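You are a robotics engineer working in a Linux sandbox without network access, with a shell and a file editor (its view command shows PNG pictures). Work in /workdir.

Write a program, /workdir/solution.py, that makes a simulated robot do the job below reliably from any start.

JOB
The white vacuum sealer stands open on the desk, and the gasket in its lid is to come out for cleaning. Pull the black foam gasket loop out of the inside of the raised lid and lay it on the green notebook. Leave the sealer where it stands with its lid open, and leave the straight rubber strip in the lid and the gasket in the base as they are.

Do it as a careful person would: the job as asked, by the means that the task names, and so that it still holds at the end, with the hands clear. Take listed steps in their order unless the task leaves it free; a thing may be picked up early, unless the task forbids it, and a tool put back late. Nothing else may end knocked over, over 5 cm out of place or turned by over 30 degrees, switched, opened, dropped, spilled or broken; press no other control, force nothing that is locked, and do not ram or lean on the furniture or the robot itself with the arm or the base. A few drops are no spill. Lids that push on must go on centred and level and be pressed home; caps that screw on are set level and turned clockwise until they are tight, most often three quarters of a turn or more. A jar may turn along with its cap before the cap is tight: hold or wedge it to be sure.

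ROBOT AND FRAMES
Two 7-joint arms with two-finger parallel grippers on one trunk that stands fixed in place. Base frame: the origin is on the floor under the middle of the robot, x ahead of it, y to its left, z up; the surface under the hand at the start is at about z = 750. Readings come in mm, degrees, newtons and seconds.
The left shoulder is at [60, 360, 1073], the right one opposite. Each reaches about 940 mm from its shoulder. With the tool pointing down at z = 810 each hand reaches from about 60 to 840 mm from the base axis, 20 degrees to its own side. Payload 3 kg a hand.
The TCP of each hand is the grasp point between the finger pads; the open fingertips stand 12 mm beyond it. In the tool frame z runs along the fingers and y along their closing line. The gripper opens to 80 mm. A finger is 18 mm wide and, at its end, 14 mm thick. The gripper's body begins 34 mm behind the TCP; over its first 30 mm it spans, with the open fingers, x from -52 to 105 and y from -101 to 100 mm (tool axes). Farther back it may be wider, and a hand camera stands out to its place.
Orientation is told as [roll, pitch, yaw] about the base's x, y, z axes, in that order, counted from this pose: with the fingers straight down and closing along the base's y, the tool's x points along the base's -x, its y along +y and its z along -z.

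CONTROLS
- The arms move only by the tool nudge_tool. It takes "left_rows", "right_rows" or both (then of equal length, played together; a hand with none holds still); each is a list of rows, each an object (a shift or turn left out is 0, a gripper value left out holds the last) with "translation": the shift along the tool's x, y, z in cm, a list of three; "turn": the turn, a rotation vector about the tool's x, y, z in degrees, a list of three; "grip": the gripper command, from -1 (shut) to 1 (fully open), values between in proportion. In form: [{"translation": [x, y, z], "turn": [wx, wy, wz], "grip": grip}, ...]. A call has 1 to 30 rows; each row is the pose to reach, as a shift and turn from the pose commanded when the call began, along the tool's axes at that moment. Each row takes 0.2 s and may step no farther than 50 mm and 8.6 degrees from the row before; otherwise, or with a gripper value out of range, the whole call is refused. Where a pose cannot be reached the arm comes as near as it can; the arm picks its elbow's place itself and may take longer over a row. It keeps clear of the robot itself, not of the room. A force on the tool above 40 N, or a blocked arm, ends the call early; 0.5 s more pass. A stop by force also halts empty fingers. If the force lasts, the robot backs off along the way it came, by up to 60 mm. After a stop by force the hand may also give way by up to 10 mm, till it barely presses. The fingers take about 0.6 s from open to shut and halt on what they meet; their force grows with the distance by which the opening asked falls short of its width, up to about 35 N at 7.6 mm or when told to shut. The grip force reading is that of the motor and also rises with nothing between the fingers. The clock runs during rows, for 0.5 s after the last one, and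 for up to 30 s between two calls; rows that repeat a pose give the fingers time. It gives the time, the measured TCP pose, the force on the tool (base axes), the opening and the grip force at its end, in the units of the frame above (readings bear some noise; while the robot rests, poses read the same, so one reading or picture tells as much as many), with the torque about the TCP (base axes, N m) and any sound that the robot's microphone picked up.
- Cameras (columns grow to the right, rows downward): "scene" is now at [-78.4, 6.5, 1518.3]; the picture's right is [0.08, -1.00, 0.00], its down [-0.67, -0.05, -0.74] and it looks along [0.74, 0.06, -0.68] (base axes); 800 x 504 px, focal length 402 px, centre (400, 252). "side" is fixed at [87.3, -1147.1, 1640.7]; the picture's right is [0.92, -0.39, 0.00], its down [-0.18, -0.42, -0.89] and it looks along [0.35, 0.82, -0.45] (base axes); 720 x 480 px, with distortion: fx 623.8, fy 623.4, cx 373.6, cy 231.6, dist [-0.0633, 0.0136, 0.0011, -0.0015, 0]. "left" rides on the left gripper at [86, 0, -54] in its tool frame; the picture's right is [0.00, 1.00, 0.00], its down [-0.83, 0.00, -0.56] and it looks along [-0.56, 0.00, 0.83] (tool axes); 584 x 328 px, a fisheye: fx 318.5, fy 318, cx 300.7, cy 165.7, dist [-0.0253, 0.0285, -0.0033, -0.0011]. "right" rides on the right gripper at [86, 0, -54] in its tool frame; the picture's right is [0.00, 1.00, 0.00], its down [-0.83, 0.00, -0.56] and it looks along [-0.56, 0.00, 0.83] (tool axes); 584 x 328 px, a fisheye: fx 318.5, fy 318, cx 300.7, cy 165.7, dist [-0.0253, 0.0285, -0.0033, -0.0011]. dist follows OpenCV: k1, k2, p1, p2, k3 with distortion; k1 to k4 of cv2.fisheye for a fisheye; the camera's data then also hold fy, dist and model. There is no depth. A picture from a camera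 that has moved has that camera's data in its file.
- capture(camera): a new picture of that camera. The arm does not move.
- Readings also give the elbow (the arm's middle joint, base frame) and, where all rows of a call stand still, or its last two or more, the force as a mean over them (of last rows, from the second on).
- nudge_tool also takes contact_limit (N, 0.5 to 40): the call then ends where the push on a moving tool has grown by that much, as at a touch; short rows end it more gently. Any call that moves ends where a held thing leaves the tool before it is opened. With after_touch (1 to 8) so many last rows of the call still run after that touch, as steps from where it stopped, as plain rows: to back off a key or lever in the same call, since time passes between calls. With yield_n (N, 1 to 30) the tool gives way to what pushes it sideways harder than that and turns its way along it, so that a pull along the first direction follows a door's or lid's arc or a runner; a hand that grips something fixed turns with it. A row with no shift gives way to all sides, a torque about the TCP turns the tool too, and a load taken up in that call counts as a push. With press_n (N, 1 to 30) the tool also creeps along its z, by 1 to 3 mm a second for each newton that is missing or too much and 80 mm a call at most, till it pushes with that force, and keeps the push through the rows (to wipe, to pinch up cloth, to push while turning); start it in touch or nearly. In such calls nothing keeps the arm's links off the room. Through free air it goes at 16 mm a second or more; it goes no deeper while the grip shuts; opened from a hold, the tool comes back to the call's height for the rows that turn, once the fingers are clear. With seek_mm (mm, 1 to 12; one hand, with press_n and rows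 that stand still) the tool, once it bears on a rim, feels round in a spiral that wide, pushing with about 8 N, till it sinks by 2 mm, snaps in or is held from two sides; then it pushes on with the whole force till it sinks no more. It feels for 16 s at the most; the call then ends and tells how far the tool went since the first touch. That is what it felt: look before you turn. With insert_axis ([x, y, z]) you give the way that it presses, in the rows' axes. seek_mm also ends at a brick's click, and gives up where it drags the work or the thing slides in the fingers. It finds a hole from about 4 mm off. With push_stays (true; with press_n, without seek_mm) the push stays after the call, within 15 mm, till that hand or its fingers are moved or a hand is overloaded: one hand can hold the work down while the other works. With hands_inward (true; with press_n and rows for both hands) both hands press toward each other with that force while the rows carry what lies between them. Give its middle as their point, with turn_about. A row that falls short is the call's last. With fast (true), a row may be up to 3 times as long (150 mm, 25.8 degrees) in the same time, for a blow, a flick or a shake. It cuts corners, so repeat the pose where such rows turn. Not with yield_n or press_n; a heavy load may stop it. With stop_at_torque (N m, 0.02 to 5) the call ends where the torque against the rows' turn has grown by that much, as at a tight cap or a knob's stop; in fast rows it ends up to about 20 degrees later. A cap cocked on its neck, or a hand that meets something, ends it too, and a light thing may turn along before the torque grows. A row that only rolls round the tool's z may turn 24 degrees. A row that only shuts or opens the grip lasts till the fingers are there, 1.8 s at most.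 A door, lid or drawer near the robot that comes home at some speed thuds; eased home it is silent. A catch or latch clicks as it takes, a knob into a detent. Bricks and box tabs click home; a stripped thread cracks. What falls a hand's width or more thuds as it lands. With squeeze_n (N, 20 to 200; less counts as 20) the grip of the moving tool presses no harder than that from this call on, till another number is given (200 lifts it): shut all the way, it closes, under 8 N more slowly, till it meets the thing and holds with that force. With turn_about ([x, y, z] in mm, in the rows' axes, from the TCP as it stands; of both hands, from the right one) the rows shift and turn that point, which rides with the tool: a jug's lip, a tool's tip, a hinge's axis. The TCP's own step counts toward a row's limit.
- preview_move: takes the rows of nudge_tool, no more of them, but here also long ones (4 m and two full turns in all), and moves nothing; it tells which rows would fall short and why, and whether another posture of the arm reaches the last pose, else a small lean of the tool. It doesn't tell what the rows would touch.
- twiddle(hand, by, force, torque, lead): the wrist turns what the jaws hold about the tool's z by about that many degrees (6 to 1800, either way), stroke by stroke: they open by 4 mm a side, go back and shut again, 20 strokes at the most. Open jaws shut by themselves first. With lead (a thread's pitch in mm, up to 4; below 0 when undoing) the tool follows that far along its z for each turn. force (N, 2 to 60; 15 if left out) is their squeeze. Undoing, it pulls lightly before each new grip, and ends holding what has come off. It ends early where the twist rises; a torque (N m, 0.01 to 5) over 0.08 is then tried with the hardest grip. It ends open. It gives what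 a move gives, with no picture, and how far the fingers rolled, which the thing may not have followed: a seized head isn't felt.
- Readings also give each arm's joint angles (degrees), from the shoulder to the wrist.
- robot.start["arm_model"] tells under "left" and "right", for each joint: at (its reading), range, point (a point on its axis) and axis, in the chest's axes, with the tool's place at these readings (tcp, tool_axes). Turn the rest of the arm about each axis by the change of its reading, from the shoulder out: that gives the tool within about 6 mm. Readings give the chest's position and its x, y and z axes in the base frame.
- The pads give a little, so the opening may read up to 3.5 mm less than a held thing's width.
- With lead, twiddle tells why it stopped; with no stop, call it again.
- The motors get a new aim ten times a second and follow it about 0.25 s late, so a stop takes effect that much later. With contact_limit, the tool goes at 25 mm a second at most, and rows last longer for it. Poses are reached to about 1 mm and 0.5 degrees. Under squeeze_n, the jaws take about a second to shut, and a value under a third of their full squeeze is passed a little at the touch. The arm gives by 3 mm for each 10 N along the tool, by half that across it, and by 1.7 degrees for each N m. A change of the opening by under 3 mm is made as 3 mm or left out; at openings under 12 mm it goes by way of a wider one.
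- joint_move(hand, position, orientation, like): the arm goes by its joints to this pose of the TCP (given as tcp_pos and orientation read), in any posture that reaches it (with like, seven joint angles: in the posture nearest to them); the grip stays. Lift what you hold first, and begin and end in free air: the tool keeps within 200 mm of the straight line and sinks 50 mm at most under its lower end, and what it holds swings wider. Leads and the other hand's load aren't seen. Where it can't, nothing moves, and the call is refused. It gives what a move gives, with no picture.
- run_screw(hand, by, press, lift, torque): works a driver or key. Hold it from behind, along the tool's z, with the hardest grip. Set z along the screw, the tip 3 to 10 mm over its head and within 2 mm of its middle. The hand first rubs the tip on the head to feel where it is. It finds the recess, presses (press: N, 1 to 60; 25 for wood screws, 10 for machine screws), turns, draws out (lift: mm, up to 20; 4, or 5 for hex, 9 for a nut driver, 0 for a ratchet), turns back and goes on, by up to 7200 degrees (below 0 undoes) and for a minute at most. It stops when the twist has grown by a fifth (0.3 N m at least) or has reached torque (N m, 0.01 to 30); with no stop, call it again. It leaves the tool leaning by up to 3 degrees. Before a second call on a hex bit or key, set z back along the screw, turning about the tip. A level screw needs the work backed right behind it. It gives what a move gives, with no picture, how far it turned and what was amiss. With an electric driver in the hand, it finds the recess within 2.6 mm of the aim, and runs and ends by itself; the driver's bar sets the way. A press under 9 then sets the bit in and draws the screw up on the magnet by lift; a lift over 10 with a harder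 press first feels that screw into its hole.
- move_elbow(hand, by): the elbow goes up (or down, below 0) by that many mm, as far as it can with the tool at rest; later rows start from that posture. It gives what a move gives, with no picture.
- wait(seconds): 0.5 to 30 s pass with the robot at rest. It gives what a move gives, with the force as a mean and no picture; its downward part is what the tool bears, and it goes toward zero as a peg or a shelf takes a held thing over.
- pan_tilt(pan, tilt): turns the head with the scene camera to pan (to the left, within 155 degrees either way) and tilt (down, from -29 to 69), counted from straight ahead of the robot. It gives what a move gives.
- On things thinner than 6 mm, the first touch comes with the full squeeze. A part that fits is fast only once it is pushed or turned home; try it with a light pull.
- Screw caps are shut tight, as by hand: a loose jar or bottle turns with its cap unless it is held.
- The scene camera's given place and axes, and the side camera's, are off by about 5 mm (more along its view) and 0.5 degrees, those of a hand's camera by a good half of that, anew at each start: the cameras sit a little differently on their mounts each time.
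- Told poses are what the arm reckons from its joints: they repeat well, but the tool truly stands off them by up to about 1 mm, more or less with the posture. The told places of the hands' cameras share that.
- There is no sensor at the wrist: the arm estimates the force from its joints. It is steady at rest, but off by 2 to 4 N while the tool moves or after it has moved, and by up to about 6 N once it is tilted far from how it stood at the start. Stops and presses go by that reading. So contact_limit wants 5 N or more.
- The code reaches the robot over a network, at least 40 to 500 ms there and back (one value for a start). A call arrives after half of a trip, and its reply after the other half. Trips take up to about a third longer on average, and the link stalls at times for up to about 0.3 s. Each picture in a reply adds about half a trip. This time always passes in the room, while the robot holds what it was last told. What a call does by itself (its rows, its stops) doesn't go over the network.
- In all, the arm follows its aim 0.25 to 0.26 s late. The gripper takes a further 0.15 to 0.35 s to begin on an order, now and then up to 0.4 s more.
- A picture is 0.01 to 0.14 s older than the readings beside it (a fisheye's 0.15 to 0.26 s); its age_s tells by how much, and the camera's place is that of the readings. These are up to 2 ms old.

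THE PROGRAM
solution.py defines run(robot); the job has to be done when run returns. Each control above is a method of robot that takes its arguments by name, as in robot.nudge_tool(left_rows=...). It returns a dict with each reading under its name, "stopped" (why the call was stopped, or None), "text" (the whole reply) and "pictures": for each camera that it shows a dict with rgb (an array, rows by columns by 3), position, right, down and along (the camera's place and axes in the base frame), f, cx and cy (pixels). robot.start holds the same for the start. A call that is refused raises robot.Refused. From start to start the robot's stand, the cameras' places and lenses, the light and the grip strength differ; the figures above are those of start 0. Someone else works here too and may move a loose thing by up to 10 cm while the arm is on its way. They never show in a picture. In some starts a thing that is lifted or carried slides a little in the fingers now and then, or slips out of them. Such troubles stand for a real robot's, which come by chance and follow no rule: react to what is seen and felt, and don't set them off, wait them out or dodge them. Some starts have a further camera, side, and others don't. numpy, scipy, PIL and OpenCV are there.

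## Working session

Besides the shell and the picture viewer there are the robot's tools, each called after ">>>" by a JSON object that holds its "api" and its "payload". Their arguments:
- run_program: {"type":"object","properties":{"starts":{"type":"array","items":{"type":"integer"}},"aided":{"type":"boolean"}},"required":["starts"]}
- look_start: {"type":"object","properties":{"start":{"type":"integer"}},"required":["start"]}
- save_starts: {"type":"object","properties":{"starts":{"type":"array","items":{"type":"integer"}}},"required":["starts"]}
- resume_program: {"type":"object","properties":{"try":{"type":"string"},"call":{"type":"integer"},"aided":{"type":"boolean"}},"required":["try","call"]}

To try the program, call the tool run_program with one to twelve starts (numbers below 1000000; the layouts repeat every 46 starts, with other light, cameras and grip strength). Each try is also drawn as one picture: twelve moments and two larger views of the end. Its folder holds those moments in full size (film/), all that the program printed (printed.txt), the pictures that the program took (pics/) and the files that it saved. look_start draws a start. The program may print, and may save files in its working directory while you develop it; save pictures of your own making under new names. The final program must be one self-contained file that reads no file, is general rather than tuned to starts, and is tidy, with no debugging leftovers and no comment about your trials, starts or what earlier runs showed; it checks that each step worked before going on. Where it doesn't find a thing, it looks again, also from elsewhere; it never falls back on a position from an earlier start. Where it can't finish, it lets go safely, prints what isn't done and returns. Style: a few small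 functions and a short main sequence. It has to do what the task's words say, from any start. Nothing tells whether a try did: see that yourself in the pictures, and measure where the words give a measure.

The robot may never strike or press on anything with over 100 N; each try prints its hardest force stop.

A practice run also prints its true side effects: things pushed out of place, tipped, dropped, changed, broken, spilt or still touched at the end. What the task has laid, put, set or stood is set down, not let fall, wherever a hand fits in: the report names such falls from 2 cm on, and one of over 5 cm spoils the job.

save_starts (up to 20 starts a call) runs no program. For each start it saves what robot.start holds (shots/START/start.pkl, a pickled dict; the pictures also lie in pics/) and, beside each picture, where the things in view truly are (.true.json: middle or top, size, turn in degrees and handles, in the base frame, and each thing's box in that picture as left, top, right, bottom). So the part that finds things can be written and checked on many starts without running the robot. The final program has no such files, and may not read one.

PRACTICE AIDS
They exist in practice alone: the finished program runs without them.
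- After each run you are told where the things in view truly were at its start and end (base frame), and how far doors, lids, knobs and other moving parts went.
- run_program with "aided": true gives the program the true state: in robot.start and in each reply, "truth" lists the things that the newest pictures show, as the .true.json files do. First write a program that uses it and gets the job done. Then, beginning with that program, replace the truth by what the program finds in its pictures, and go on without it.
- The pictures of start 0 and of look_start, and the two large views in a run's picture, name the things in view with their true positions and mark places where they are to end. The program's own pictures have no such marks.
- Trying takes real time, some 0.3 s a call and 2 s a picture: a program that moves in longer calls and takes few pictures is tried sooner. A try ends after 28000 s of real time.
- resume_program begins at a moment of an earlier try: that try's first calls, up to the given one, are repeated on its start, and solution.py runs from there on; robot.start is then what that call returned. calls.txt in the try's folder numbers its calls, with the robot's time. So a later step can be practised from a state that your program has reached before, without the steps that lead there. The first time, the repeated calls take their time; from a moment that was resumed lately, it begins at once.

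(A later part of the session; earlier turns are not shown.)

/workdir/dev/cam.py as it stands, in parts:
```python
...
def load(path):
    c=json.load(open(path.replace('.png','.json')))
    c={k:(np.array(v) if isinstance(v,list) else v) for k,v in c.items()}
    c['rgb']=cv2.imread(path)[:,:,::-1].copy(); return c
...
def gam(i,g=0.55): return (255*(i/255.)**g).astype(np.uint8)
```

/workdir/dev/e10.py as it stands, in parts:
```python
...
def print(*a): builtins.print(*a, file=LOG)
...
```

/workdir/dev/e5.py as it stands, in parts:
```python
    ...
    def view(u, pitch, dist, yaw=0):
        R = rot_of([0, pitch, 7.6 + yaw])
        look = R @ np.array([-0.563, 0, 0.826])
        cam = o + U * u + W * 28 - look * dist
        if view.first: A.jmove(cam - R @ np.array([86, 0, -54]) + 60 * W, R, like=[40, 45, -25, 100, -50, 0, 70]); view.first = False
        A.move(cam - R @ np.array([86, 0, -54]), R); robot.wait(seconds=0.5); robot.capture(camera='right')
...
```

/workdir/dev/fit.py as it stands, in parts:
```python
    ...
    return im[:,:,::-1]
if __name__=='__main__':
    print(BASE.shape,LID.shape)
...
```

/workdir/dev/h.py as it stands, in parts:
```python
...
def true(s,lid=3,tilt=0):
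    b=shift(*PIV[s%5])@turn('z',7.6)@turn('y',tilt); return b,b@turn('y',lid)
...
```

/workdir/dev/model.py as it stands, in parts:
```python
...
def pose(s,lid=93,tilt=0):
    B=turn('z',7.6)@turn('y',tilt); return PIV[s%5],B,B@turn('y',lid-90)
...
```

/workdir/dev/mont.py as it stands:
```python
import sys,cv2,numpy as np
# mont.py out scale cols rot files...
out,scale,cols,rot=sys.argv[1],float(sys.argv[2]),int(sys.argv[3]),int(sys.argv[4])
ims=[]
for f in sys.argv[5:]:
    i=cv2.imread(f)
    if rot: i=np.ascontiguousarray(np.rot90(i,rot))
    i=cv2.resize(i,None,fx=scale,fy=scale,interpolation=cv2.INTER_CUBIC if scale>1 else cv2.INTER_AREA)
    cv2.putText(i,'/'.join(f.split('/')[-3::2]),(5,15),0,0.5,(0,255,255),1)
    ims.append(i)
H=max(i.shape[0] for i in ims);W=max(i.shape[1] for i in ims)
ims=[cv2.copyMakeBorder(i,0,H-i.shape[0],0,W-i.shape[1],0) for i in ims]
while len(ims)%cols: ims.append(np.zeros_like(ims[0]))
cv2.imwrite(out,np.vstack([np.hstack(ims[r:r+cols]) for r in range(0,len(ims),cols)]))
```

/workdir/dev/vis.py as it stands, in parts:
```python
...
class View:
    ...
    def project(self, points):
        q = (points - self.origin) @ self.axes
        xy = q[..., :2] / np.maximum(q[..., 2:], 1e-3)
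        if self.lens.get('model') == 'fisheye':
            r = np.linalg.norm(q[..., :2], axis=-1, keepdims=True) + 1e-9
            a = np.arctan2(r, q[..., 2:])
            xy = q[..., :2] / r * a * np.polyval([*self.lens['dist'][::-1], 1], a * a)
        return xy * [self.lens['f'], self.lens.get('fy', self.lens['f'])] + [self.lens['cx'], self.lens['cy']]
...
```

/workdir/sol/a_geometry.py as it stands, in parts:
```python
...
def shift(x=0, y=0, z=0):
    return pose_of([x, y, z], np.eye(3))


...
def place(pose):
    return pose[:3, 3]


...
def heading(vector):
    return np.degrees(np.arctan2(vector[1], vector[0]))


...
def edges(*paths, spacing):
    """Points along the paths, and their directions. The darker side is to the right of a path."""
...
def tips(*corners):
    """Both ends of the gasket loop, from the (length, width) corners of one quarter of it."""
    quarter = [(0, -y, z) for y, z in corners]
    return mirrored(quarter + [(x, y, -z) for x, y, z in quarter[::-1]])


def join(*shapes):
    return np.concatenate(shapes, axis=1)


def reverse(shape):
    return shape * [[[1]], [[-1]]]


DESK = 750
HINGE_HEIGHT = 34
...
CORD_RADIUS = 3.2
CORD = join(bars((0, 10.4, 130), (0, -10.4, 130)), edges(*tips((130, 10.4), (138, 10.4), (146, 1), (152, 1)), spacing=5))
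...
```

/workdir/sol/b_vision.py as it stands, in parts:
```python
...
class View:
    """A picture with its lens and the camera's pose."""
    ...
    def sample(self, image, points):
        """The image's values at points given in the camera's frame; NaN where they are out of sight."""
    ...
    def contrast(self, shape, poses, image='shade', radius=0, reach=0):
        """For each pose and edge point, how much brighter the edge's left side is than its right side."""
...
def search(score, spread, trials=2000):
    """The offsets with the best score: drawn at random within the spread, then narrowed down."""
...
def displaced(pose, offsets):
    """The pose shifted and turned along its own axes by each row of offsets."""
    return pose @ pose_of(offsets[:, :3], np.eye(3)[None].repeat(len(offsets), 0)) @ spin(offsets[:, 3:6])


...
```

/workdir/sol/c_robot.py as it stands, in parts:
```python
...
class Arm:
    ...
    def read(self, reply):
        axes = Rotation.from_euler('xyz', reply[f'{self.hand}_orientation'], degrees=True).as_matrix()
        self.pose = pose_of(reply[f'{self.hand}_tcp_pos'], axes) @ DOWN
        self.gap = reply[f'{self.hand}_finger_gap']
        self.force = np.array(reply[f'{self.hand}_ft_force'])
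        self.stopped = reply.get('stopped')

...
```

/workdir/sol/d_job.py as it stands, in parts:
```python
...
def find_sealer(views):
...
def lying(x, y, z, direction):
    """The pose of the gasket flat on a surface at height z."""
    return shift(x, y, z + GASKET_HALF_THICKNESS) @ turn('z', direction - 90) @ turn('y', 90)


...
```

```bash
cd /workdir && ls runs/019_start19 runs/019_start19/pics; cat runs/019_start19/calls.txt | head -80; ls shots/0 shots/0/pics; python - <<'P'
import json,glob
f=sorted(glob.glob('/workdir/shots/0/pics/*scene.true.json'))[0]
print(open(f).read()[:3000])
P
```

```text
runs/019_start19:
calls.txt
film
film.png
log.txt
pics
printed.txt
solution.py

runs/019_start19/pics:
000_left.json
000_left.png
000_right.json
000_right.png
000_scene.json
000_scene.png
000_side.json
000_side.png
008_scene.json
008_scene.png
012_left.json
012_left.png
015_left.json
015_left.png
025_right.json
025_right.png
028_right.json
028_right.png
049_scene.json
049_scene.png
052_scene.json
052_scene.png
1 1.1 s nudge_tool
2 2.3 s joint_move
3 3.2 s nudge_tool
4 4.6 s joint_move
5 5.9 s pan_tilt
6 7.0 s wait
7 7.2 s capture
8 12.7 s joint_move
9 13.8 s wait
10 14.0 s capture
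11 16.4 s nudge_tool
12 17.5 s wait
13 17.7 s capture
14 21.2 s nudge_tool
15 22.4 s nudge_tool
16 25.1 s nudge_tool
17 28.7 s joint_move
18 30.4 s nudge_tool
19 31.6 s wait
20 31.7 s capture
21 33.8 s nudge_tool
22 34.9 s wait
23 35.1 s capture
24 37.9 s nudge_tool
25 39.3 s nudge_tool
26 41.7 s nudge_tool
27 43.3 s nudge_tool
28 45.7 s nudge_tool
29 47.8 s nudge_tool
30 49.5 s nudge_tool
31 51.1 s nudge_tool
32 52.6 s nudge_tool
33 54.4 s nudge_tool
34 58.6 s joint_move
35 59.9 s nudge_tool
36 62.6 s joint_move
37 63.8 s pan_tilt
38 64.9 s wait
39 65.1 s capture
40 70.5 s pan_tilt
41 70.6 s capture
shots/0:
pics
start.pkl

shots/0/pics:
000_left.json
000_left.png
000_left.true.json
000_right.json
000_right.png
000_right.true.json
000_scene.json
000_scene.png
000_scene.true.json
000_side.json
000_side.png
000_side.true.json
{"time_s": 0.0, "things": [{"name": "sealer lid", "centre": [763.0, 18.0, 815.0], "handles": [[762.0, 17.0, 846.0]], "moves": "turns", "axis": [-0.13, 0.99, 0.0], "pivot": [749.0, 16.0, 784.0], "now": 93.0, "shut_open": [0.0, 93.0], "box": [355, 225, 487, 251]}, {"name": "pink mouse top button", "centre": [581.0, 367.0, 783.0], "moves": "slides", "axis": [0.0, 0.0, -1.0], "now": -0.0, "shut_open": [0.0, 1.0]}, {"name": "function one key", "centre": [683.0, 355.0, 861.0], "moves": "slides", "axis": [0.82, 0.52, -0.23], "now": -0.0, "shut_open": [0.0, 3.0]}, {"name": "escape key", "centre": [662.0, 387.0, 861.0], "moves": "slides", "axis": [0.82, 0.52, -0.23], "now": -0.0, "shut_open": [0.0, 3.0]}, {"name": "function two key", "centre": [693.0, 339.0, 861.0], "moves": "slides", "axis": [0.82, 0.52, -0.23], "now": -0.0, "shut_open": [0.0, 3.0]}, {"name": "round mouse mat", "centre": [568.0, 317.0, 751.0], "size": [200.0, 200.0, 2.0], "yaw": -90.0, "tilt":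 0, "foot_top_z": [750.0, 752.0], "box": [257, 272, 338, 334]}, {"name": "function three key", "centre": [703.0, 323.0, 861.0], "moves": "slides", "axis": [0.82, 0.52, -0.23], "now": -0.0, "shut_open": [0.0, 3.0]}, {"name": "pink mouse", "centre": [579.0, 355.0, 769.0], "size": [65.0, 114.0, 34.0], "yaw": -8.0, "tilt": 0, "foot_top_z": [752.0, 786.0], "box": [261, 282, 306, 307]}, {"name": "one key", "centre": [668.0, 368.0, 840.0], "moves": "slides", "axis": [0.82, 0.52, -0.23], "now": -0.0, "shut_open": [0.0, 3.0]}, {"name": "two key", "centre": [678.0, 352.0, 840.0], "moves": "slides", "axis": [0.82, 0.52, -0.23], "now": -0.0, "shut_open": [0.0, 3.0]}, {"name": "function four key", "centre": [713.0, 307.0, 861.0], "moves": "slides", "axis": [0.82, 0.52, -0.23], "now": -0.0, "shut_open": [0.0, 3.0]}, {"name": "grave key", "centre": [658.0, 384.0, 840.0], "moves": "slides", "axis": [0.82, 0.52, -0.23], "now": -0.0, "shut_open": [0.0, 3.0]}, {"name": "three key", "centre": [688.0, 336.0, 840.0], "moves": "slides", "axis": [0.82, 0.52, -0.23], "now": -0.0, "shut_open": [0.0, 3.0]}, {"name": "rubber sealing strip length", "centre": [771.0, -108.0, 829.0], "moves": "turns", "axis": [-0.06, -0.01, -1.0], "pivot": [768.0, -88.0, 829.0], "now": -0.0, "shut_open": [0.0, 50.0], "box": [461, 231, 476, 235]}, {"name": "four key", "centre": [699.0, 320.0, 840.0], "moves": "slides", "axis": [0.82, 0.52, -0.23], "now": -0.0, "shut_open": [0.0, 3.0]}, {"name": "pink mouse left button", "centre": [570.0, 389.0, 774.0], "moves": "slides", "axis": [0.0, 0.0, -1.0], "now": -0.0, "shut_open": [0.0, 1.0], "box": [261, 288, 276, 297]}]}
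```

View /workdir/runs/020_start24/film.png

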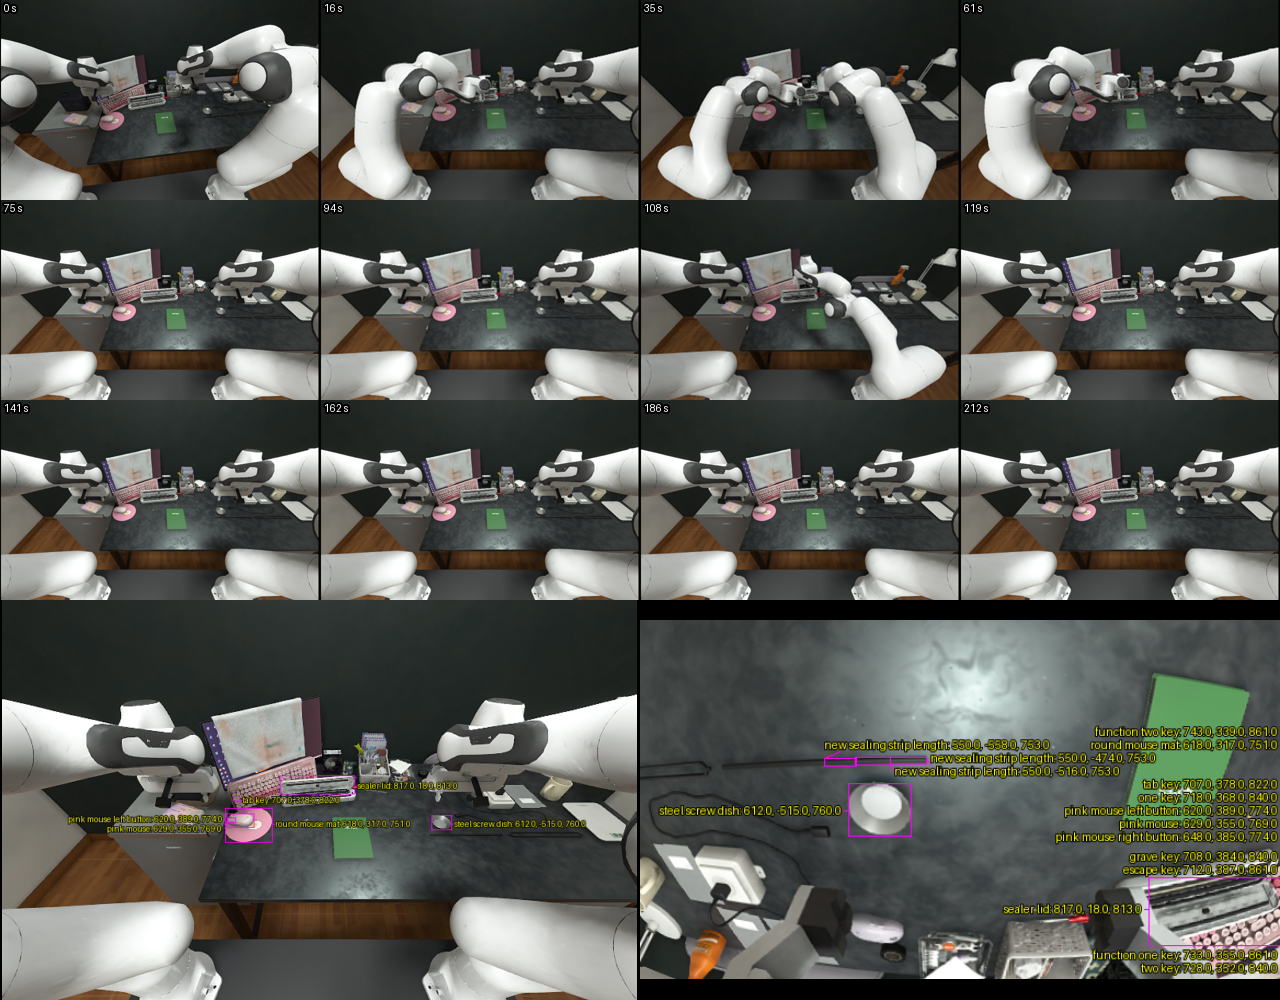

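```bash
cd /workdir && python - <<'P'
import cv2,numpy as np,sys
sys.path.insert(0,'dev')
from cam import gam
fs=['runs/020_start24/pics/053_scene.png','runs/020_start25/pics/053_scene.png','runs/019_start19/pics/049_scene.png','runs/020_start24/pics/008_scene.png']
import glob
print(sorted(glob.glob('runs/020_start25/pics/*.png')))
ims=[]
for f in fs:
    i=cv2.imread(f)
    if i is None: print(f); continue
    ims.append(cv2.resize(gam(i[170:370,280:560],.7),None,fx=3,fy=3,interpolation=cv2.INTER_CUBIC))
while len(ims)<4: ims.append(ims[0]*0)
cv2.imwrite('/tmp/v/a.png',np.vstack([np.hstack(ims[:2]),np.hstack(ims[2:])]))
P
```

```text
['runs/020_start25/pics/000_left.png', 'runs/020_start25/pics/000_right.png', 'runs/020_start25/pics/000_scene.png', 'runs/020_start25/pics/000_side.png', 'runs/020_start25/pics/008_scene.png', 'runs/020_start25/pics/011_scene.png', 'runs/020_start25/pics/015_left.png', 'runs/020_start25/pics/019_left.png', 'runs/020_start25/pics/028_right.png', 'runs/020_start25/pics/032_right.png', 'runs/020_start25/pics/055_scene.png', 'runs/020_start25/pics/058_scene.png', 'runs/020_start25/pics/062_scene.png', 'runs/020_start25/pics/066_right.png', 'runs/020_start25/pics/075_scene.png', 'runs/020_start25/pics/078_scene.png', 'runs/020_start25/pics/081_scene.png', 'runs/020_start25/pics/085_right.png', 'runs/020_start25/pics/094_scene.png', 'runs/020_start25/pics/097_scene.png', 'runs/020_start25/pics/100_scene.png', 'runs/020_start25/pics/103_right.png', 'runs/020_start25/pics/112_scene.png', 'runs/020_start25/pics/115_scene.png', 'runs/020_start25/pics/118_scene.png', 'runs/020_start25/pics/121_right.png', 'runs/020_start25/pics/129_scene.png', 'runs/020_start25/pics/132_scene.png', 'runs/020_start25/pics/135_scene.png', 'runs/020_start25/pics/138_right.png',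 'runs/020_start25/pics/146_scene.png', 'runs/020_start25/pics/149_scene.png', 'runs/020_start25/pics/152_scene.png']
runs/020_start25/pics/053_scene.png[ WARN:0@0.194] global loadsave.cpp:275 findDecoder imread_('runs/020_start25/pics/053_scene.png'): can't open/read file: check file path/integrity
```

View /tmp/v/a.png

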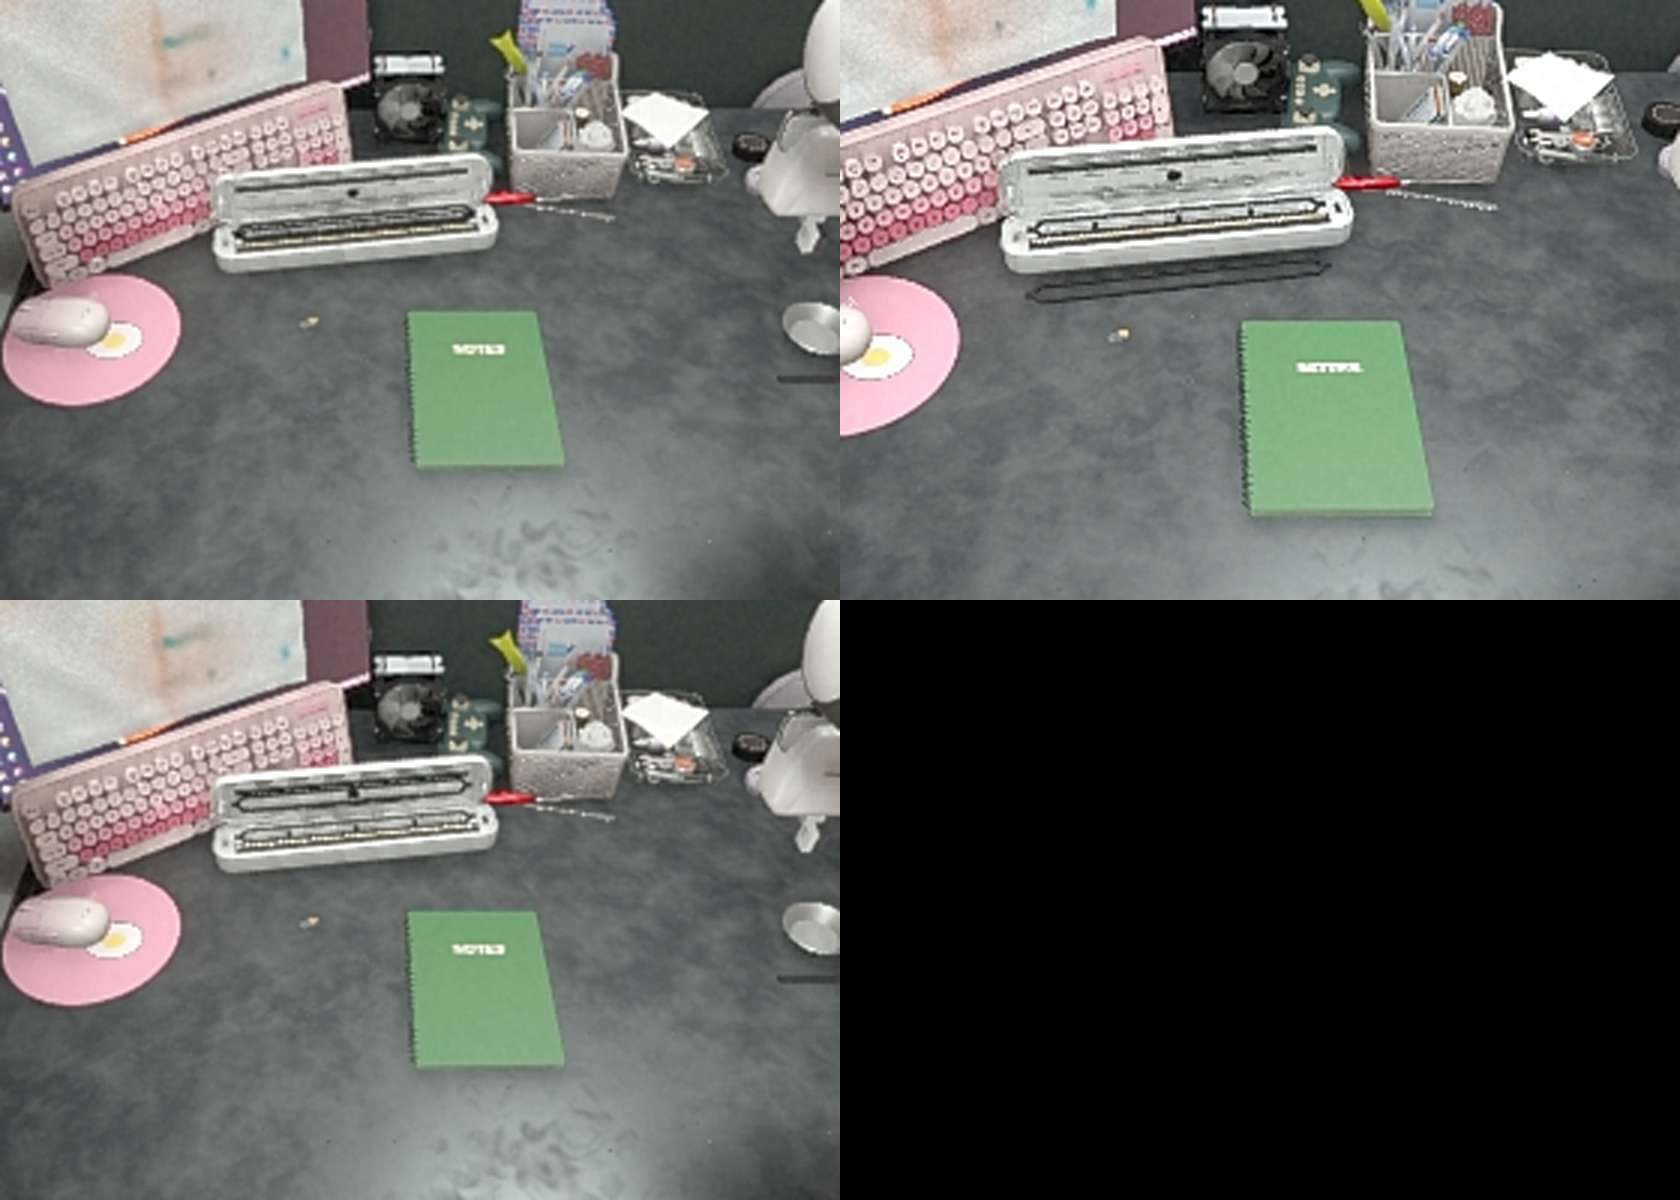

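```bash
cd /workdir && sed -n 1,140p runs/020_start24/log.txt | cut -c1-220 | sed -n 60,140p
```

```text
r 80.7 [757.1 -14.6 880.3] F [0.5 0.3 1.5] gap 79.9 q [ 17  57  16  59 -15  65  24]  
r 81.8 [757.  -13.8 879.7] F [0.9 0.3 0.6] gap 79.9 q [ 17  57  16  60 -15  65  24]  
   fit [757.6 -17.6 752.3] rv[-6.3 89.8  6.2] 0.35
r 83.9 [739.2 -20.2 873.7] F [1.4 1.6 2.9] gap 0.0 q [ 18  45  11  87 -22  35  34]  
r 88.1 [754.7 -17.5 796.9] F [1.3 0.3 2.9] gap 0.0 q [ 18  56  11  79 -25  32  35] stopped in row 7 (right hand): the force on the tool changed by as much as was asked; the commanded pose now lies on the row's line, as f
     T [('upper fo', [766.0, 14.0, 796.0], -82.0, 90), ('vacuum s', [770.0, 12.0, 768.0], -82.0, 0)]
PRINT the right hand did not get to its place
r 89.9 [755.2 -17.5 949.7] F [1.  0.8 1.1] gap 79.9 q [ 16  41  14  81 -20  44  30]  
     T [('upper fo', [781.0, 16.0, 786.0], -83.0, 0), ('vacuum s', [770.0, 12.0, 768.0], -82.0, 0)]
r 92.7 [ 449.8 -399.7 1050.5] F [1.2 0.3 1.8] gap 79.9 q [-12 -26   6 148   3  58  -9]  
   fit [ 543.2 -129.7  762.5] rv[ 0.   0.  -0.3] 0.80
   fit_sealer [806.1   8.6 784. ] rv[0.  0.  7.9] lid 6.4 0.23
   fit [795.6 -17.  757. ] rv[-7.9 89.7  7.9] 0.16
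r 108.3 [799.5 -37.3 890.7] F [ 1.  -0.6  0.8] gap 79.9 q [ 20  76  14  23 -14  82  17]  
PRINT the right hand did not get to its place
r 109.4 [797.5 -37.4 930.7] F [0.6 0.5 2. ] gap 79.9 q [ 20  72  14  25 -14  84  16]  
r 113.7 [ 450.2 -400.3 1050.4] F [1.4 0.  2.3] gap 79.9 q [-11 -26   5 148   3  58  -8]  
   fit [ 543.5 -129.6  762.5] rv[ 0.   0.  -0.5] 0.80
   fit_sealer [805.9   8.5 784. ] rv[0.  0.  7.9] lid 6.5 0.23
   fit [775.4 -33.7 757. ] rv[-6.6 89.8  6.6] 0.16
r 129.7 [798.4 -35.9 882.1] F [ 0.6 -0.3  0.3] gap 79.9 q [ 20  73  13  29 -13  79  18]  
PRINT the right hand did not get to its place
r 130.9 [797.  -36.8 938.7] F [0.7 0.2 1.2] gap 79.9 q [21 69 10 28 -9 83 17]  
r 135.2 [ 449.4 -400.  1050.2] F [ 1.8 -0.4  2. ] gap 79.9 q [-12 -26   6 149   3  58  -8]  
   fit [ 543.2 -129.7  762.5] rv[ 0.   0.  -0.2] 0.80
   fit_sealer [805.7   8.9 784. ] rv[0.  0.  7.9] lid 7.1 0.23
   fit [795.4 -14.4 757. ] rv[-6.2 89.8  6.2] 0.18
r 151.1 [799.6 -36.3 891.7] F [ 0.1 -0.6  2.2] gap 79.9 q [ 20  74  14  26 -13  80  18]  
PRINT the right hand did not get to its place
r 152.1 [796.9 -37.7 930.6] F [1.6 0.6 1. ] gap 79.9 q [ 21  71  11  26 -11  83  18]  
r 156.4 [ 450.2 -399.8 1050.4] F [ 0.3 -0.6  0.9] gap 79.9 q [-12 -26   5 148   3  58  -8]  
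   fit [ 543.2 -129.5  762.5] rv[ 0.   0.  -0.2] 0.80
   fit_sealer [805.7   8.8 784. ] rv[0.  0.  7.9] lid 7.2 0.23
   fit [750.5 -26.7 757. ] rv[-6.2 89.8  6.2] 0.15
r 171.8 [779.9 -22.7 880.6] F [ 0.4 -1.2  2.1] gap 79.9 q [ 18  64  14  48 -14  70  22]  
r 172.9 [779.8 -22.8 879.9] F [ 0.1 -0.8  2.1] gap 79.9 q [ 18  63  14  48 -14  70  22]  
   fit [744.8  -1.6 755.3] rv[-6.6 89.8  6. ] 0.36
r 174.9 [726.4  -4.4 873.8] F [0.8 1.2 2.1] gap 0.0 q [ 18  44  12  88 -24  35  36]  
r 179.2 [742.5  -2.3 795. ] F [-0.1 -1.2  4.9] gap 0.0 q [ 20  55  10  80 -24  32  36] stopped in row 7 (right hand): the force on the tool changed by as much as was asked; the commanded pose now lies on the row's line, 
     T [('vacuum s', [770.0, 12.0, 768.0], -82.0, 0), ('upper fo', [782.0, 16.0, 786.0], -83.0, 0)]
PRINT the right hand did not get to its place
r 181.1 [741.9  -2.1 949.2] F [ 1.9 -0.6  2.6] gap 79.9 q [ 18  40  13  83 -20  44  32]  
     T [('upper fo', [782.0, 16.0, 786.0], -83.0, 0), ('vacuum s', [770.0, 12.0, 768.0], -82.0, 0)]
r 183.8 [ 449.7 -400.5 1050.6] F [ 1.1 -0.3  2.4] gap 79.9 q [-12 -26   6 149   3  57  -8]  
   fit [ 543.2 -129.7  762.5] rv[ 0.   0.  -0.2] 0.80
   fit_sealer [806.4   8.6 784. ] rv[0.  0.  7.6] lid 6.3 0.23
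   fit [727.1 -17.1 757. ] rv[-6.  89.9  6. ] 0.12
r 199.6 [756.9 -13.8 880.6] F [0.7 0.1 1.4] gap 79.9 q [ 18  58  15  58 -14  66  25]  
r 200.7 [756.5 -13.6 880.2] F [1.1 0.1 1.5] gap 79.9 q [ 18  58  15  59 -14  66  25]  
   fit [757.8 -17.5 752.5] rv[-6.3 89.8  6.2] 0.31
r 203.3 [739.4 -19.6 874.1] F [1.7 0.4 3. ] gap 0.0 q [ 18  45  11  87 -22  35  33]  
r 207.5 [754.7 -17.  796.7] F [-0.7  0.6  4.6] gap 0.0 q [ 18  56  11  79 -24  32  34] stopped in row 7 (right hand): the force on the tool changed by as much as was asked; the commanded pose now lies on the row's line, 
PRINT the right hand did not get to its place
r 209.5 [755.2 -17.7 950.2] F [1.2 0.5 2.4] gap 79.9 q [ 16  41  14  82 -20  44  30]  
r 212.2 [ 450.1 -400.8 1049.8] F [0.2 1.4 2.5] gap 79.9 q [-12 -26   6 148   3  58  -8]  
```

```bash
cd /workdir && sed -n 1,30p dev/cam.py; grep -n "T \[" runs/020_start25/log.txt | cut -c1-200 | tail -12; grep -n -B6 -A3 "1[0-9])" runs/020_start25/log.txt | cut -c1-200 | head -40; ls runs/020_start19/pics/*.png runs/020_start26/pics/*.png | sed 's/.*start//' | tr '\n' ' '; grep -n "T \[\|PRINT" runs/020_start26/log.txt | cut -c1-200 | tail; grep -n "T \[\|PRINT" runs/020_start19/log.txt | cut -c1-200 | tail
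```

```text
import json,cv2,numpy as np
from scipy.spatial.transform import Rotation as Rot
def load(path):
    c=json.load(open(path.replace('.png','.json')))
    c={k:(np.array(v) if isinstance(v,list) else v) for k,v in c.items()}
    c['rgb']=cv2.imread(path)[:,:,::-1].copy(); return c
def project(c,P):
    Q=(np.asarray(P,float)-c['position'])@np.array([c['right'],c['down'],c['along']]).T
    if c.get('model')=='fisheye':
        r=np.hypot(Q[...,0],Q[...,1])+1e-9; t=np.arctan2(r,Q[...,2]); k=c['dist']
        s=t*(1+k[0]*t**2+k[1]*t**4+k[2]*t**6+k[3]*t**8)/r
        x,y=Q[...,0]*s,Q[...,1]*s
    else:
        x,y=Q[...,0]/Q[...,2],Q[...,1]/Q[...,2]
        if 'dist' in c:
            k1,k2,p1,p2,k3=c['dist']; r2=x*x+y*y; g=1+k1*r2+k2*r2*r2+k3*r2**3
            x,y=x*g+2*p1*x*y+p2*(r2+2*x*x),y*g+p1*(r2+2*y*y)+2*p2*x*y
    return np.stack([c['cx']+c['f']*x,c['cy']+c.get('fy',c['f'])*y],-1)
def ray(c,px):
    px=np.asarray(px,float)
    x,y=(px[...,0]-c['cx'])/c['f'],(px[...,1]-c['cy'])/c.get('fy',c['f'])
    if c.get('model')=='fisheye':
        d=np.hypot(x,y)+1e-9;t=d.copy();k=c['dist']
        for _ in range(10): t=d/(1+k[0]*t**2+k[1]*t**4+k[2]*t**6+k[3]*t**8)
        v=np.stack([x/d*np.sin(t),y/d*np.sin(t),np.cos(t)],-1)
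    else: v=np.stack([x,y,np.ones_like(x)],-1)
    v=v@np.array([c['right'],c['down'],c['along']]); return v/np.linalg.norm(v,axis=-1,keepdims=True)
def ortho(c,o,ex,ey,xs,ys):
    P=o+xs[None,:,None]*ex+ys[:,None,None]*ey
    m=project(c,P).astype(np.float32)
78:     T [('upper fo', [731.0, 16.0, 786.0], -82.0, 0), ('vacuum s', [720.0, 12.0, 768.0], -82.0, 0)]
80:     T [('upper fo', [740.0, 17.0, 787.0], -82.0, 25), ('vacuum s', [724.0, 12.0, 771.0], -82.0, 13)]
83:     T [('upper fo', [739.0, 17.0, 787.0], -82.0, 24)]
89:     T [('upper fo', [739.0, 17.0, 787.0], -82.0, 24), ('vacuum s', [723.0, 12.0, 771.0], -82.0, 12)]
94:     T [('upper fo', [744.0, 18.0, 785.0], -81.0, 14), ('vacuum s', [724.0, 12.0, 771.0], -82.0, 12)]
97:     T [('upper fo', [748.0, 19.0, 783.0], -83.0, 28), ('vacuum s', [724.0, 12.0, 771.0], -82.0, 12)]
107:     T [('upper fo', [742.0, 18.0, 784.0], -83.0, 17), ('vacuum s', [720.0, 12.0, 768.0], -82.0, 0)]
115:     T [('upper fo', [742.0, 18.0, 784.0], -83.0, 17)]
119:     T [('upper fo', [742.0, 18.0, 784.0], -83.0, 17), ('vacuum s', [720.0, 12.0, 768.0], -82.0, 0)]
121:     T [('upper fo', [749.0, 19.0, 788.0], -83.0, 7), ('vacuum s', [723.0, 12.0, 771.0], -82.0, 11)]
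124:     T [('upper fo', [749.0, 19.0, 782.0], -82.0, 29), ('vacuum s', [724.0, 12.0, 771.0], -82.0, 12)]
130:     T [('upper fo', [749.0, 19.0, 782.0], -82.0, 29)]
60-     T [('upper fo', [730.0, 16.0, 786.0], -82.0, 0)]
61-r 94.5 [759.3  33.4 879.8] F [-0.4  0.5 -0.1] gap 80.2 q [29 67  0 41  0 72 22]  
62-   fit [737.1  13.1 749.4] rv[-6.4 89.8  5. ] 0.40
63-r 97.0 [718.5  10.9 873.9] F [-1.   0.7  0.3] gap 0.0 q [35 44 -6 88 -4 34 27]  
64-     T [('upper fo', [730.0, 16.0, 786.0], -82.0, 0), ('vacuum s', [720.0, 12.0, 768.0], -82.0, 0)]
65-r 101.6 [738.1  13.2 798.4] F [-0.6 -1.2  3.3] gap 0.0 q [34 55 -6 81 -4 30 27] stopped in row 7 (right hand): the force on the tool changed by as much as was asked; the commanded pose now lies on 
66:     T [('upper fo', [733.0, 16.0, 787.0], -82.0, 18), ('vacuum s', [720.0, 12.0, 768.0], -82.0, 1)]
67-PRINT the right hand did not get to its place
68-r 103.7 [738.2  13.2 948.3] F [-1.   0.9 -0.2] gap 79.8 q [34 40 -5 82 -4 42 25]  
69-     T [('upper fo', [731.0, 16.0, 786.0], -82.0, 0)]
--
74-r 124.6 [759.9  24.3 880.3] F [-0.1  0.6  0.4] gap 79.8 q [29 65 -1 44  1 72 21]  
75-r 126.0 [760.1  24.1 880.2] F [ 0.   0.1 -0.1] gap 79.8 q [29 65 -1 44  1 72 21]  
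76-   fit [744.7  11.2 757.5] rv[-5.9 89.9  6.3] 0.48
77-r 128.7 [726.8   8.2 874.6] F [-0.6 -0.4  0.3] gap 0.0 q [34 44 -5 87 -4 34 26]  
78-     T [('upper fo', [731.0, 16.0, 786.0], -82.0, 0), ('vacuum s', [720.0, 12.0, 768.0], -82.0, 0)]
79-r 133.3 [744.8  11.6 797.5] F [-0.8  0.3 -0.9] gap 0.0 q [33 56 -5 79 -4 31 26] stopped in row 7 (right hand): the force on the tool changed by as much as was asked; the commanded pose now lies on 
80:     T [('upper fo', [740.0, 17.0, 787.0], -82.0, 25), ('vacuum s', [724.0, 12.0, 771.0], -82.0, 13)]
81-PRINT the right hand did not get to its place
82-r 135.3 [745.1  11.2 951.6] F [-0.7  1.5  0.1] gap 79.8 q [33 41 -5 81 -4 43 25]  
83-     T [('upper fo', [739.0, 17.0, 787.0], -82.0, 24)]
84-r 138.4 [ 449.3 -400.6 1050.1] F [-1.2  1.4  0.5] gap 79.8 q [ 12 -27 -18 148 -10  58   2]  
85-   fit [ 503.3 -118.6  762.5] rv[ 0.   0.  -0.1] 0.83
86-   fit_sealer [778.7  19.5 784. ] rv[0.  0.  7.2] lid 5.1 0.19
87-   fit [700.2   0.4 757. ] rv[-6.  89.9  6. ] 0.17
88-r 156.1 [729.5   4.6 879.7] F [-0.4  1.2 -0.3] gap 79.8 q [30 52 -2 68  2 61 20]  
89:     T [('upper fo', [739.0, 17.0, 787.0], -82.0, 24), ('vacuum s', [723.0, 12.0, 771.0], -82.0, 12)]
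90-r 157.5 [729.5   4.3 880.1] F [-0.6  0.5  0.4] gap 79.8 q [30 52 -2 68  2 61 20]  
91-   fit [730.1  14.3 746.7] rv[-4.8 90.   8.1] 0.38
92-r 160.6 [711.6  11.3 874.4] F [-0.2  0.8 -0.4] gap 0.0 q [36 42 -6 90 -4 32 26]  
93-r 164.8 [728.1  14.6 802.1] F [-1.4  1.5  0.2] gap 0.0 q [34 53 -6 83 -4 29 26] stopped in row 6 (right hand): the force on the tool changed by as much as was asked; the commanded pose now lies on 
94:     T [('upper fo', [744.0, 18.0, 785.0], -81.0, 14), ('vacuum s', [724.0, 12.0, 771.0], -82.0, 12)]
95-PRINT the right hand did not get to its place
96-r 166.7 [727.2  13.  949.2] F [ 0.   0.7 -0.7] gap 80.2 q [34 38 -5 85 -4 42 25]  
97:     T [('upper fo', [748.0, 19.0, 783.0], -83.0, 28), ('vacuum s', [724.0, 12.0, 771.0], -82.0, 12)]
98-r 169.8 [ 450.  -400.2 1050.2] F [-0.1  0.2 -0.6] gap 80.2 q [ 11 -27 -16 148  -9  58   1]  
99-   fit [ 503.2 -118.5  762.5] rv[ 0.  0. -0.] 0.83
100-   fit_sealer [779.1  19.8 784. ] rv[0.  0.  7.3] lid 3.8 0.20
101-   fit [700.2   1.4 757. ] rv[-6.1 89.9  6.1] 0.17
102-r 187.6 [729.7   5.7 879.7] F [-1.3 -0.3  0. ] gap 80.2 q [29 52 -1 67  1 61 20]  
19/pics/000_left.png 19/pics/000_right.png 19/pics/000_scene.png 19/pics/000_side.png 19/pics/008_scene.png 19/pics/011_scene.png 19/pics/015_left.png 19/pics/019_left.png 19/pics/028_right.png 19/pics/031_right.png 19/pics/054_scene.png 19/pics/057_scene.png 19/pics/061_scene.png 19/pics/065_right.png 19/pics/077_right.png 19/pics/088_scene.png 26/pics/000_left.png 26/pics/000_right.png 26/pics/000_scene.png 26/pics/000_side.png 26/pics/008_scene.png 26/pics/011_scene.png 26/pics/015_left.png 26/pics/019_left.png 26/pics/028_right.png 26/pics/031_right.png 26/pics/055_scene.png 26/pics/058_scene.png 26/pics/062_scene.png 26/pics/066_right.png 26/pics/078_right.png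 26/pics/089_scene.png 75:     T [('upper fo', [644.0, -82.0, 765.0], -102.0, 4), ('notebook', [541.0, -172.0, 756.0], -91.0, 0), ('vacuum s', [770.0, -38.0, 768.0], -82.0, 0)]
77:     T [('upper fo', [644.0, -82.0, 800.0], -102.0, 4), ('notebook', [541.0, -172.0, 756.0], -91.0, 0), ('vacuum s', [770.0, -38.0, 768.0], -82.0, 0)]
79:     T [('upper fo', [544.0, -166.0, 812.0], -148.0, 4), ('notebook', [541.0, -172.0, 756.0], -91.0, 0), ('vacuum s', [770.0, -38.0, 768.0], -82.0, 0)]
81:     T [('upper fo', [545.0, -166.0, 812.0], -148.0, 4), ('notebook', [541.0, -172.0, 756.0], -91.0, 0), ('vacuum s', [770.0, -38.0, 768.0], -82.0, 0)]
84:     T [('upper fo', [550.0, -174.0, 792.0], -149.0, 4), ('notebook', [541.0, -172.0, 756.0], -91.0, 0), ('vacuum s', [770.0, -38.0, 768.0], -82.0, 0)]
86:     T [('upper fo', [551.0, -173.0, 778.0], -149.0, 4), ('notebook', [541.0, -172.0, 756.0], -91.0, 0), ('vacuum s', [770.0, -38.0, 768.0], -82.0, 0)]
88:     T [('upper fo', [551.0, -173.0, 766.0], -149.0, 0), ('notebook', [541.0, -172.0, 756.0], -91.0, 0), ('vacuum s', [770.0, -38.0, 768.0], -82.0, 0)]
90:     T [('upper fo', [549.0, -174.0, 824.0], -149.0, 0), ('notebook', [541.0, -172.0, 756.0], -91.0, 0), ('vacuum s', [770.0, -38.0, 768.0], -82.0, 0)]
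92:     T [('upper fo', [550.0, -176.0, 766.0], -149.0, 0), ('notebook', [541.0, -172.0, 756.0], -91.0, 0), ('vacuum s', [770.0, -38.0, 768.0], -82.0, 0)]
96:PRINT done
63:     T [('upper fo', [551.0, -111.0, 766.0], -147.0, 0), ('notebook', [540.0, -120.0, 756.0], -90.0, 0), ('vacuum s', [770.0, 12.0, 768.0], -82.0, 0)]
71:     T [('upper fo', [552.0, -111.0, 766.0], -148.0, 0), ('notebook', [540.0, -120.0, 756.0], -90.0, 0), ('vacuum s', [770.0, 12.0, 768.0], -82.0, 0)]
73:     T [('upper fo', [552.0, -111.0, 802.0], -148.0, 1), ('notebook', [540.0, -120.0, 756.0], -90.0, 0), ('vacuum s', [770.0, 12.0, 768.0], -82.0, 0)]
75:     T [('upper fo', [546.0, -116.0, 799.0], -148.0, 1), ('notebook', [540.0, -120.0, 756.0], -90.0, 0), ('vacuum s', [770.0, 12.0, 768.0], -82.0, 0)]
79:     T [('upper fo', [539.0, -129.0, 780.0], -147.0, 1), ('notebook', [540.0, -120.0, 756.0], -90.0, 0), ('vacuum s', [770.0, 12.0, 768.0], -82.0, 0)]
81:     T [('upper fo', [539.0, -129.0, 766.0], -147.0, 1), ('notebook', [540.0, -120.0, 756.0], -90.0, 0), ('vacuum s', [770.0, 12.0, 768.0], -82.0, 0)]
83:     T [('upper fo', [539.0, -129.0, 766.0], -147.0, 0), ('notebook', [540.0, -120.0, 756.0], -90.0, 0), ('vacuum s', [770.0, 12.0, 768.0], -82.0, 0)]
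85:     T [('upper fo', [539.0, -129.0, 825.0], -146.0, 0), ('notebook', [540.0, -120.0, 756.0], -90.0, 0), ('vacuum s', [770.0, 12.0, 768.0], -82.0, 0)]
87:     T [('upper fo', [540.0, -129.0, 766.0], -147.0, 0), ('notebook', [540.0, -120.0, 756.0], -90.0, 0), ('vacuum s', [770.0, 12.0, 768.0], -82.0, 0)]
91:PRINT done
```

```bash
cd /workdir && cp -r sol /tmp/sol_v020 && cat > dev/g1.py <<'P'
from h import *
import h
def fit_gasket(view, pose, spread, trials=2000, cap=0.15):
    def score(offsets):
        poses = displaced(pose, offsets)
        sides = [view.contrast(side, poses, radius=CORD_RADIUS, reach=1.5) for side in (CORD, reverse(CORD))]
        return np.clip(np.minimum(*sides), -cap, cap).mean(axis=-1)/cap
    offsets, match = search(score, spread, trials)
    return displaced(pose, offsets)[0], match
def hide(v, base):
    c=dict(v.lens,position=place(v.pose),right=v.pose[:3,0],down=v.pose[:3,1],along=v.pose[:3,2])
    P=np.array([[x,y,z,1] for x in (-66,200) for y in np.linspace(-190,190,9) for z in (-34,60)])@base.T
    q=project(c,P[:,:3]); cv2.fillConvexPoly(v.shade,cv2.convexHull(q.astype(np.int32)),np.nan)
cases=[('019_start19','049'),('019_start19','052'),('020_start19','057'),('020_start26','058'),('020_start26','089'),('020_start24','056'),('020_start25','058'),('020_start24','011'),('020_start26','011'),('019_start20','008'),('019_start21','008'),('019_start22','008'),('019_start23','008')]
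for r,n in cases:
    v=View(load(f'/workdir/runs/{r}/pics/{n}_scene.png'))
    base=find_sealer([v]); hide(v,base)
    x, y, _ = place(base @ shift(-250, -30)); out=[]
    for cap in (0.1,0.2):
        t=time.time()
        g,m=fit_gasket(v,lying(x, y, DESK + 4, heading(base[:3, 1])), [0, 200, 185, 90, 0, 0], 40000,cap)
        out.append(f'{place(g)} n={place(inv(base)@g)[0]:.0f} h={heading(g[:3,1]):.0f} m={m:.2f} t={time.time()-t:.1f}')
    print(r,n,*out)
P
cd dev && python g1.py
```

```text
019_start19 049 [526.36 -44.9  757.  ] n=-294 h=-180 m=0.23 t=1.1 [718.81  15.46 757.  ] n=-95 h=99 m=0.26 t=1.1Traceback (most recent call last):
  File "/workdir/dev/g1.py", line 17, in <module>
    base=find_sealer([v]); hide(v,base)
  File "/workdir/sol/d_job.py", line 9, in find_sealer
    raise Trouble('the sealer is not in sight')
h.Trouble: the sealer is not in sight
```

```bash
cd /workdir && cat > dev/g2.py <<'P'
from h import *
def overhead(view, image, origin, xs, ys):
    x, y = np.meshgrid(xs, ys, indexing='ij')
    grid = np.dstack([x, y, 0 * x, 0 * x + 1]) @ origin.T
    return grid, view.sample(image, grid @ inv(view.pose)[:3].T)
def see_gasket(view, base, cap=0.25, K=7, flank=4, save=None):
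    grid, shade = overhead(view, view.shade, base @ shift(z=9 - HINGE_HEIGHT), np.arange(-500, -68, 2), np.arange(-400, 300, 2))
    lines = cv2.morphologyEx(np.nan_to_num(shade), cv2.MORPH_BLACKHAT, np.ones((K, K)))
    lines = np.minimum(lines, cap)
    if save: cv2.imwrite(save, np.hstack([np.nan_to_num(shade)*150, lines/cap*255])[::-1,::-1].clip(0,255).astype(np.uint8))
    lines -= cv2.GaussianBlur(lines, (0, 0), flank)
    best = (0, None)
    for angle in range(-45, 135):
        rows, cols = np.round(CORD[0] @ lying(0, 0, 0, angle).T / 2 + 80).astype(int).T[:2]
        kernel = np.zeros((161, 161), np.float32); kernel[rows, cols] = 1 / len(rows)
        m = cv2.filter2D(lines, -1, kernel, borderType=cv2.BORDER_CONSTANT)
        if m.max() > best[0]:
            best = m.max(), lying(*grid.reshape(-1, 4)[m.argmax(), :2], DESK, angle + heading(base[:3, 0]))
    return best[1], best[0]
CORD = edges([(0,10.4,0),(0,10.4,0.1)],spacing=1) if 0 else join(edges([(0,-130,10.4),(0,130,10.4)],[(0,-130,-10.4),(0,130,-10.4)],spacing=3), edges(*tips((130, 10.4), (138, 10.4), (146, 1), (152, 1)), spacing=3))
cases=[('019_start19','049'),('020_start19','057'),('020_start26','058'),('020_start26','089'),('020_start24','056'),('020_start25','058'),('020_start24','011'),('020_start26','011'),('019_start20','008'),('019_start21','008'),('019_start22','008'),('019_start23','008')]
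if __name__=='__main__':
  for i,(r,n) in enumerate(cases):
    v=View(load(f'/workdir/runs/{r}/pics/{n}_scene.png'))
    base=find_sealer([v]); out=[]
    for cap,K in ((0.15,7),(0.3,7),(0.3,9)):
        t=time.time()
        g,m=see_gasket(v,base,cap,K,save=f'/tmp/v/g{i}.png')
        out.append(f'{place(g)[:2].round()} n={place(inv(base)@g)[0]:.0f} h={heading(g[:3,1]):.0f} m={m:.3f} |')
    print(r,n,*out,f't={time.time()-t:.1f}')
P
cd dev && python g2.py; python mont.py /tmp/v/a.png 1 2 0 /tmp/v/g0.png /tmp/v/g2.png /tmp/v/g4.png /tmp/v/g8.png /tmp/v/g9.png /tmp/v/g10.png
```

```text
019_start19 049 [717.  21.] n=-96 h=99 m=0.041 | [572. -45.] n=-248 h=1 m=0.053 | [572. -45.] n=-248 h=1 m=0.057 | t=0.7
020_start19 057 [ 566. -101.] n=-262 h=33 m=0.069 | [ 566. -103.] n=-262 h=33 m=0.151 | [ 566. -103.] n=-262 h=33 m=0.148 | t=0.7
020_start26 058 [649. -80.] n=-158 h=81 m=0.067 | [650. -84.] n=-158 h=81 m=0.150 | [650. -84.] n=-158 h=81 m=0.142 | t=0.8
020_start26 089 [ 556. -173.] n=-262 h=30 m=0.066 | [ 555. -175.] n=-264 h=30 m=0.153 | [ 555. -175.] n=-264 h=30 m=0.146 | t=0.8
020_start24 056 [514. -62.] n=-300 h=-0 m=0.029 | [514. -62.] n=-300 h=-0 m=0.030 | [512. -62.] n=-302 h=-0 m=0.034 | t=0.8
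020_start25 058 [533. -51.] n=-242 h=-0 m=0.031 | [531. -51.] n=-244 h=-0 m=0.042 | [531. -51.] n=-244 h=-0 m=0.047 | t=0.8
020_start24 011 [515. -62.] n=-296 h=-0 m=0.028 | [515. -62.] n=-296 h=-0 m=0.030 | [572. -62.] n=-240 h=-0 m=0.034 | t=0.8
020_start26 011 [ 575. -105.] n=-234 h=0 m=0.032 | [ 569. -103.] n=-240 h=0 m=0.060 | [ 571. -103.] n=-238 h=0 m=0.060 | t=0.7
019_start20 008 [526. -50.] n=-232 h=-0 m=0.031 | [530. -50.] n=-228 h=-0 m=0.061 | [526. -50.] n=-232 h=-0 m=0.061 | t=0.7
019_start21 008 [ 510. -114.] n=-294 h=0 m=0.032 | [ 510. -114.] n=-294 h=0 m=0.042 | [ 508. -114.] n=-296 h=0 m=0.046 | t=0.8
019_start22 008 [573.  -4.] n=-244 h=0 m=0.032 | [575.  -4.] n=-242 h=0 m=0.042 | [575.  -4.] n=-242 h=0 m=0.046 | t=0.8
019_start23 008 [556. -46.] n=-298 h=1 m=0.032 | [556. -46.] n=-298 h=1 m=0.044 | [556. -46.] n=-298 h=1 m=0.051 | t=0.8
```

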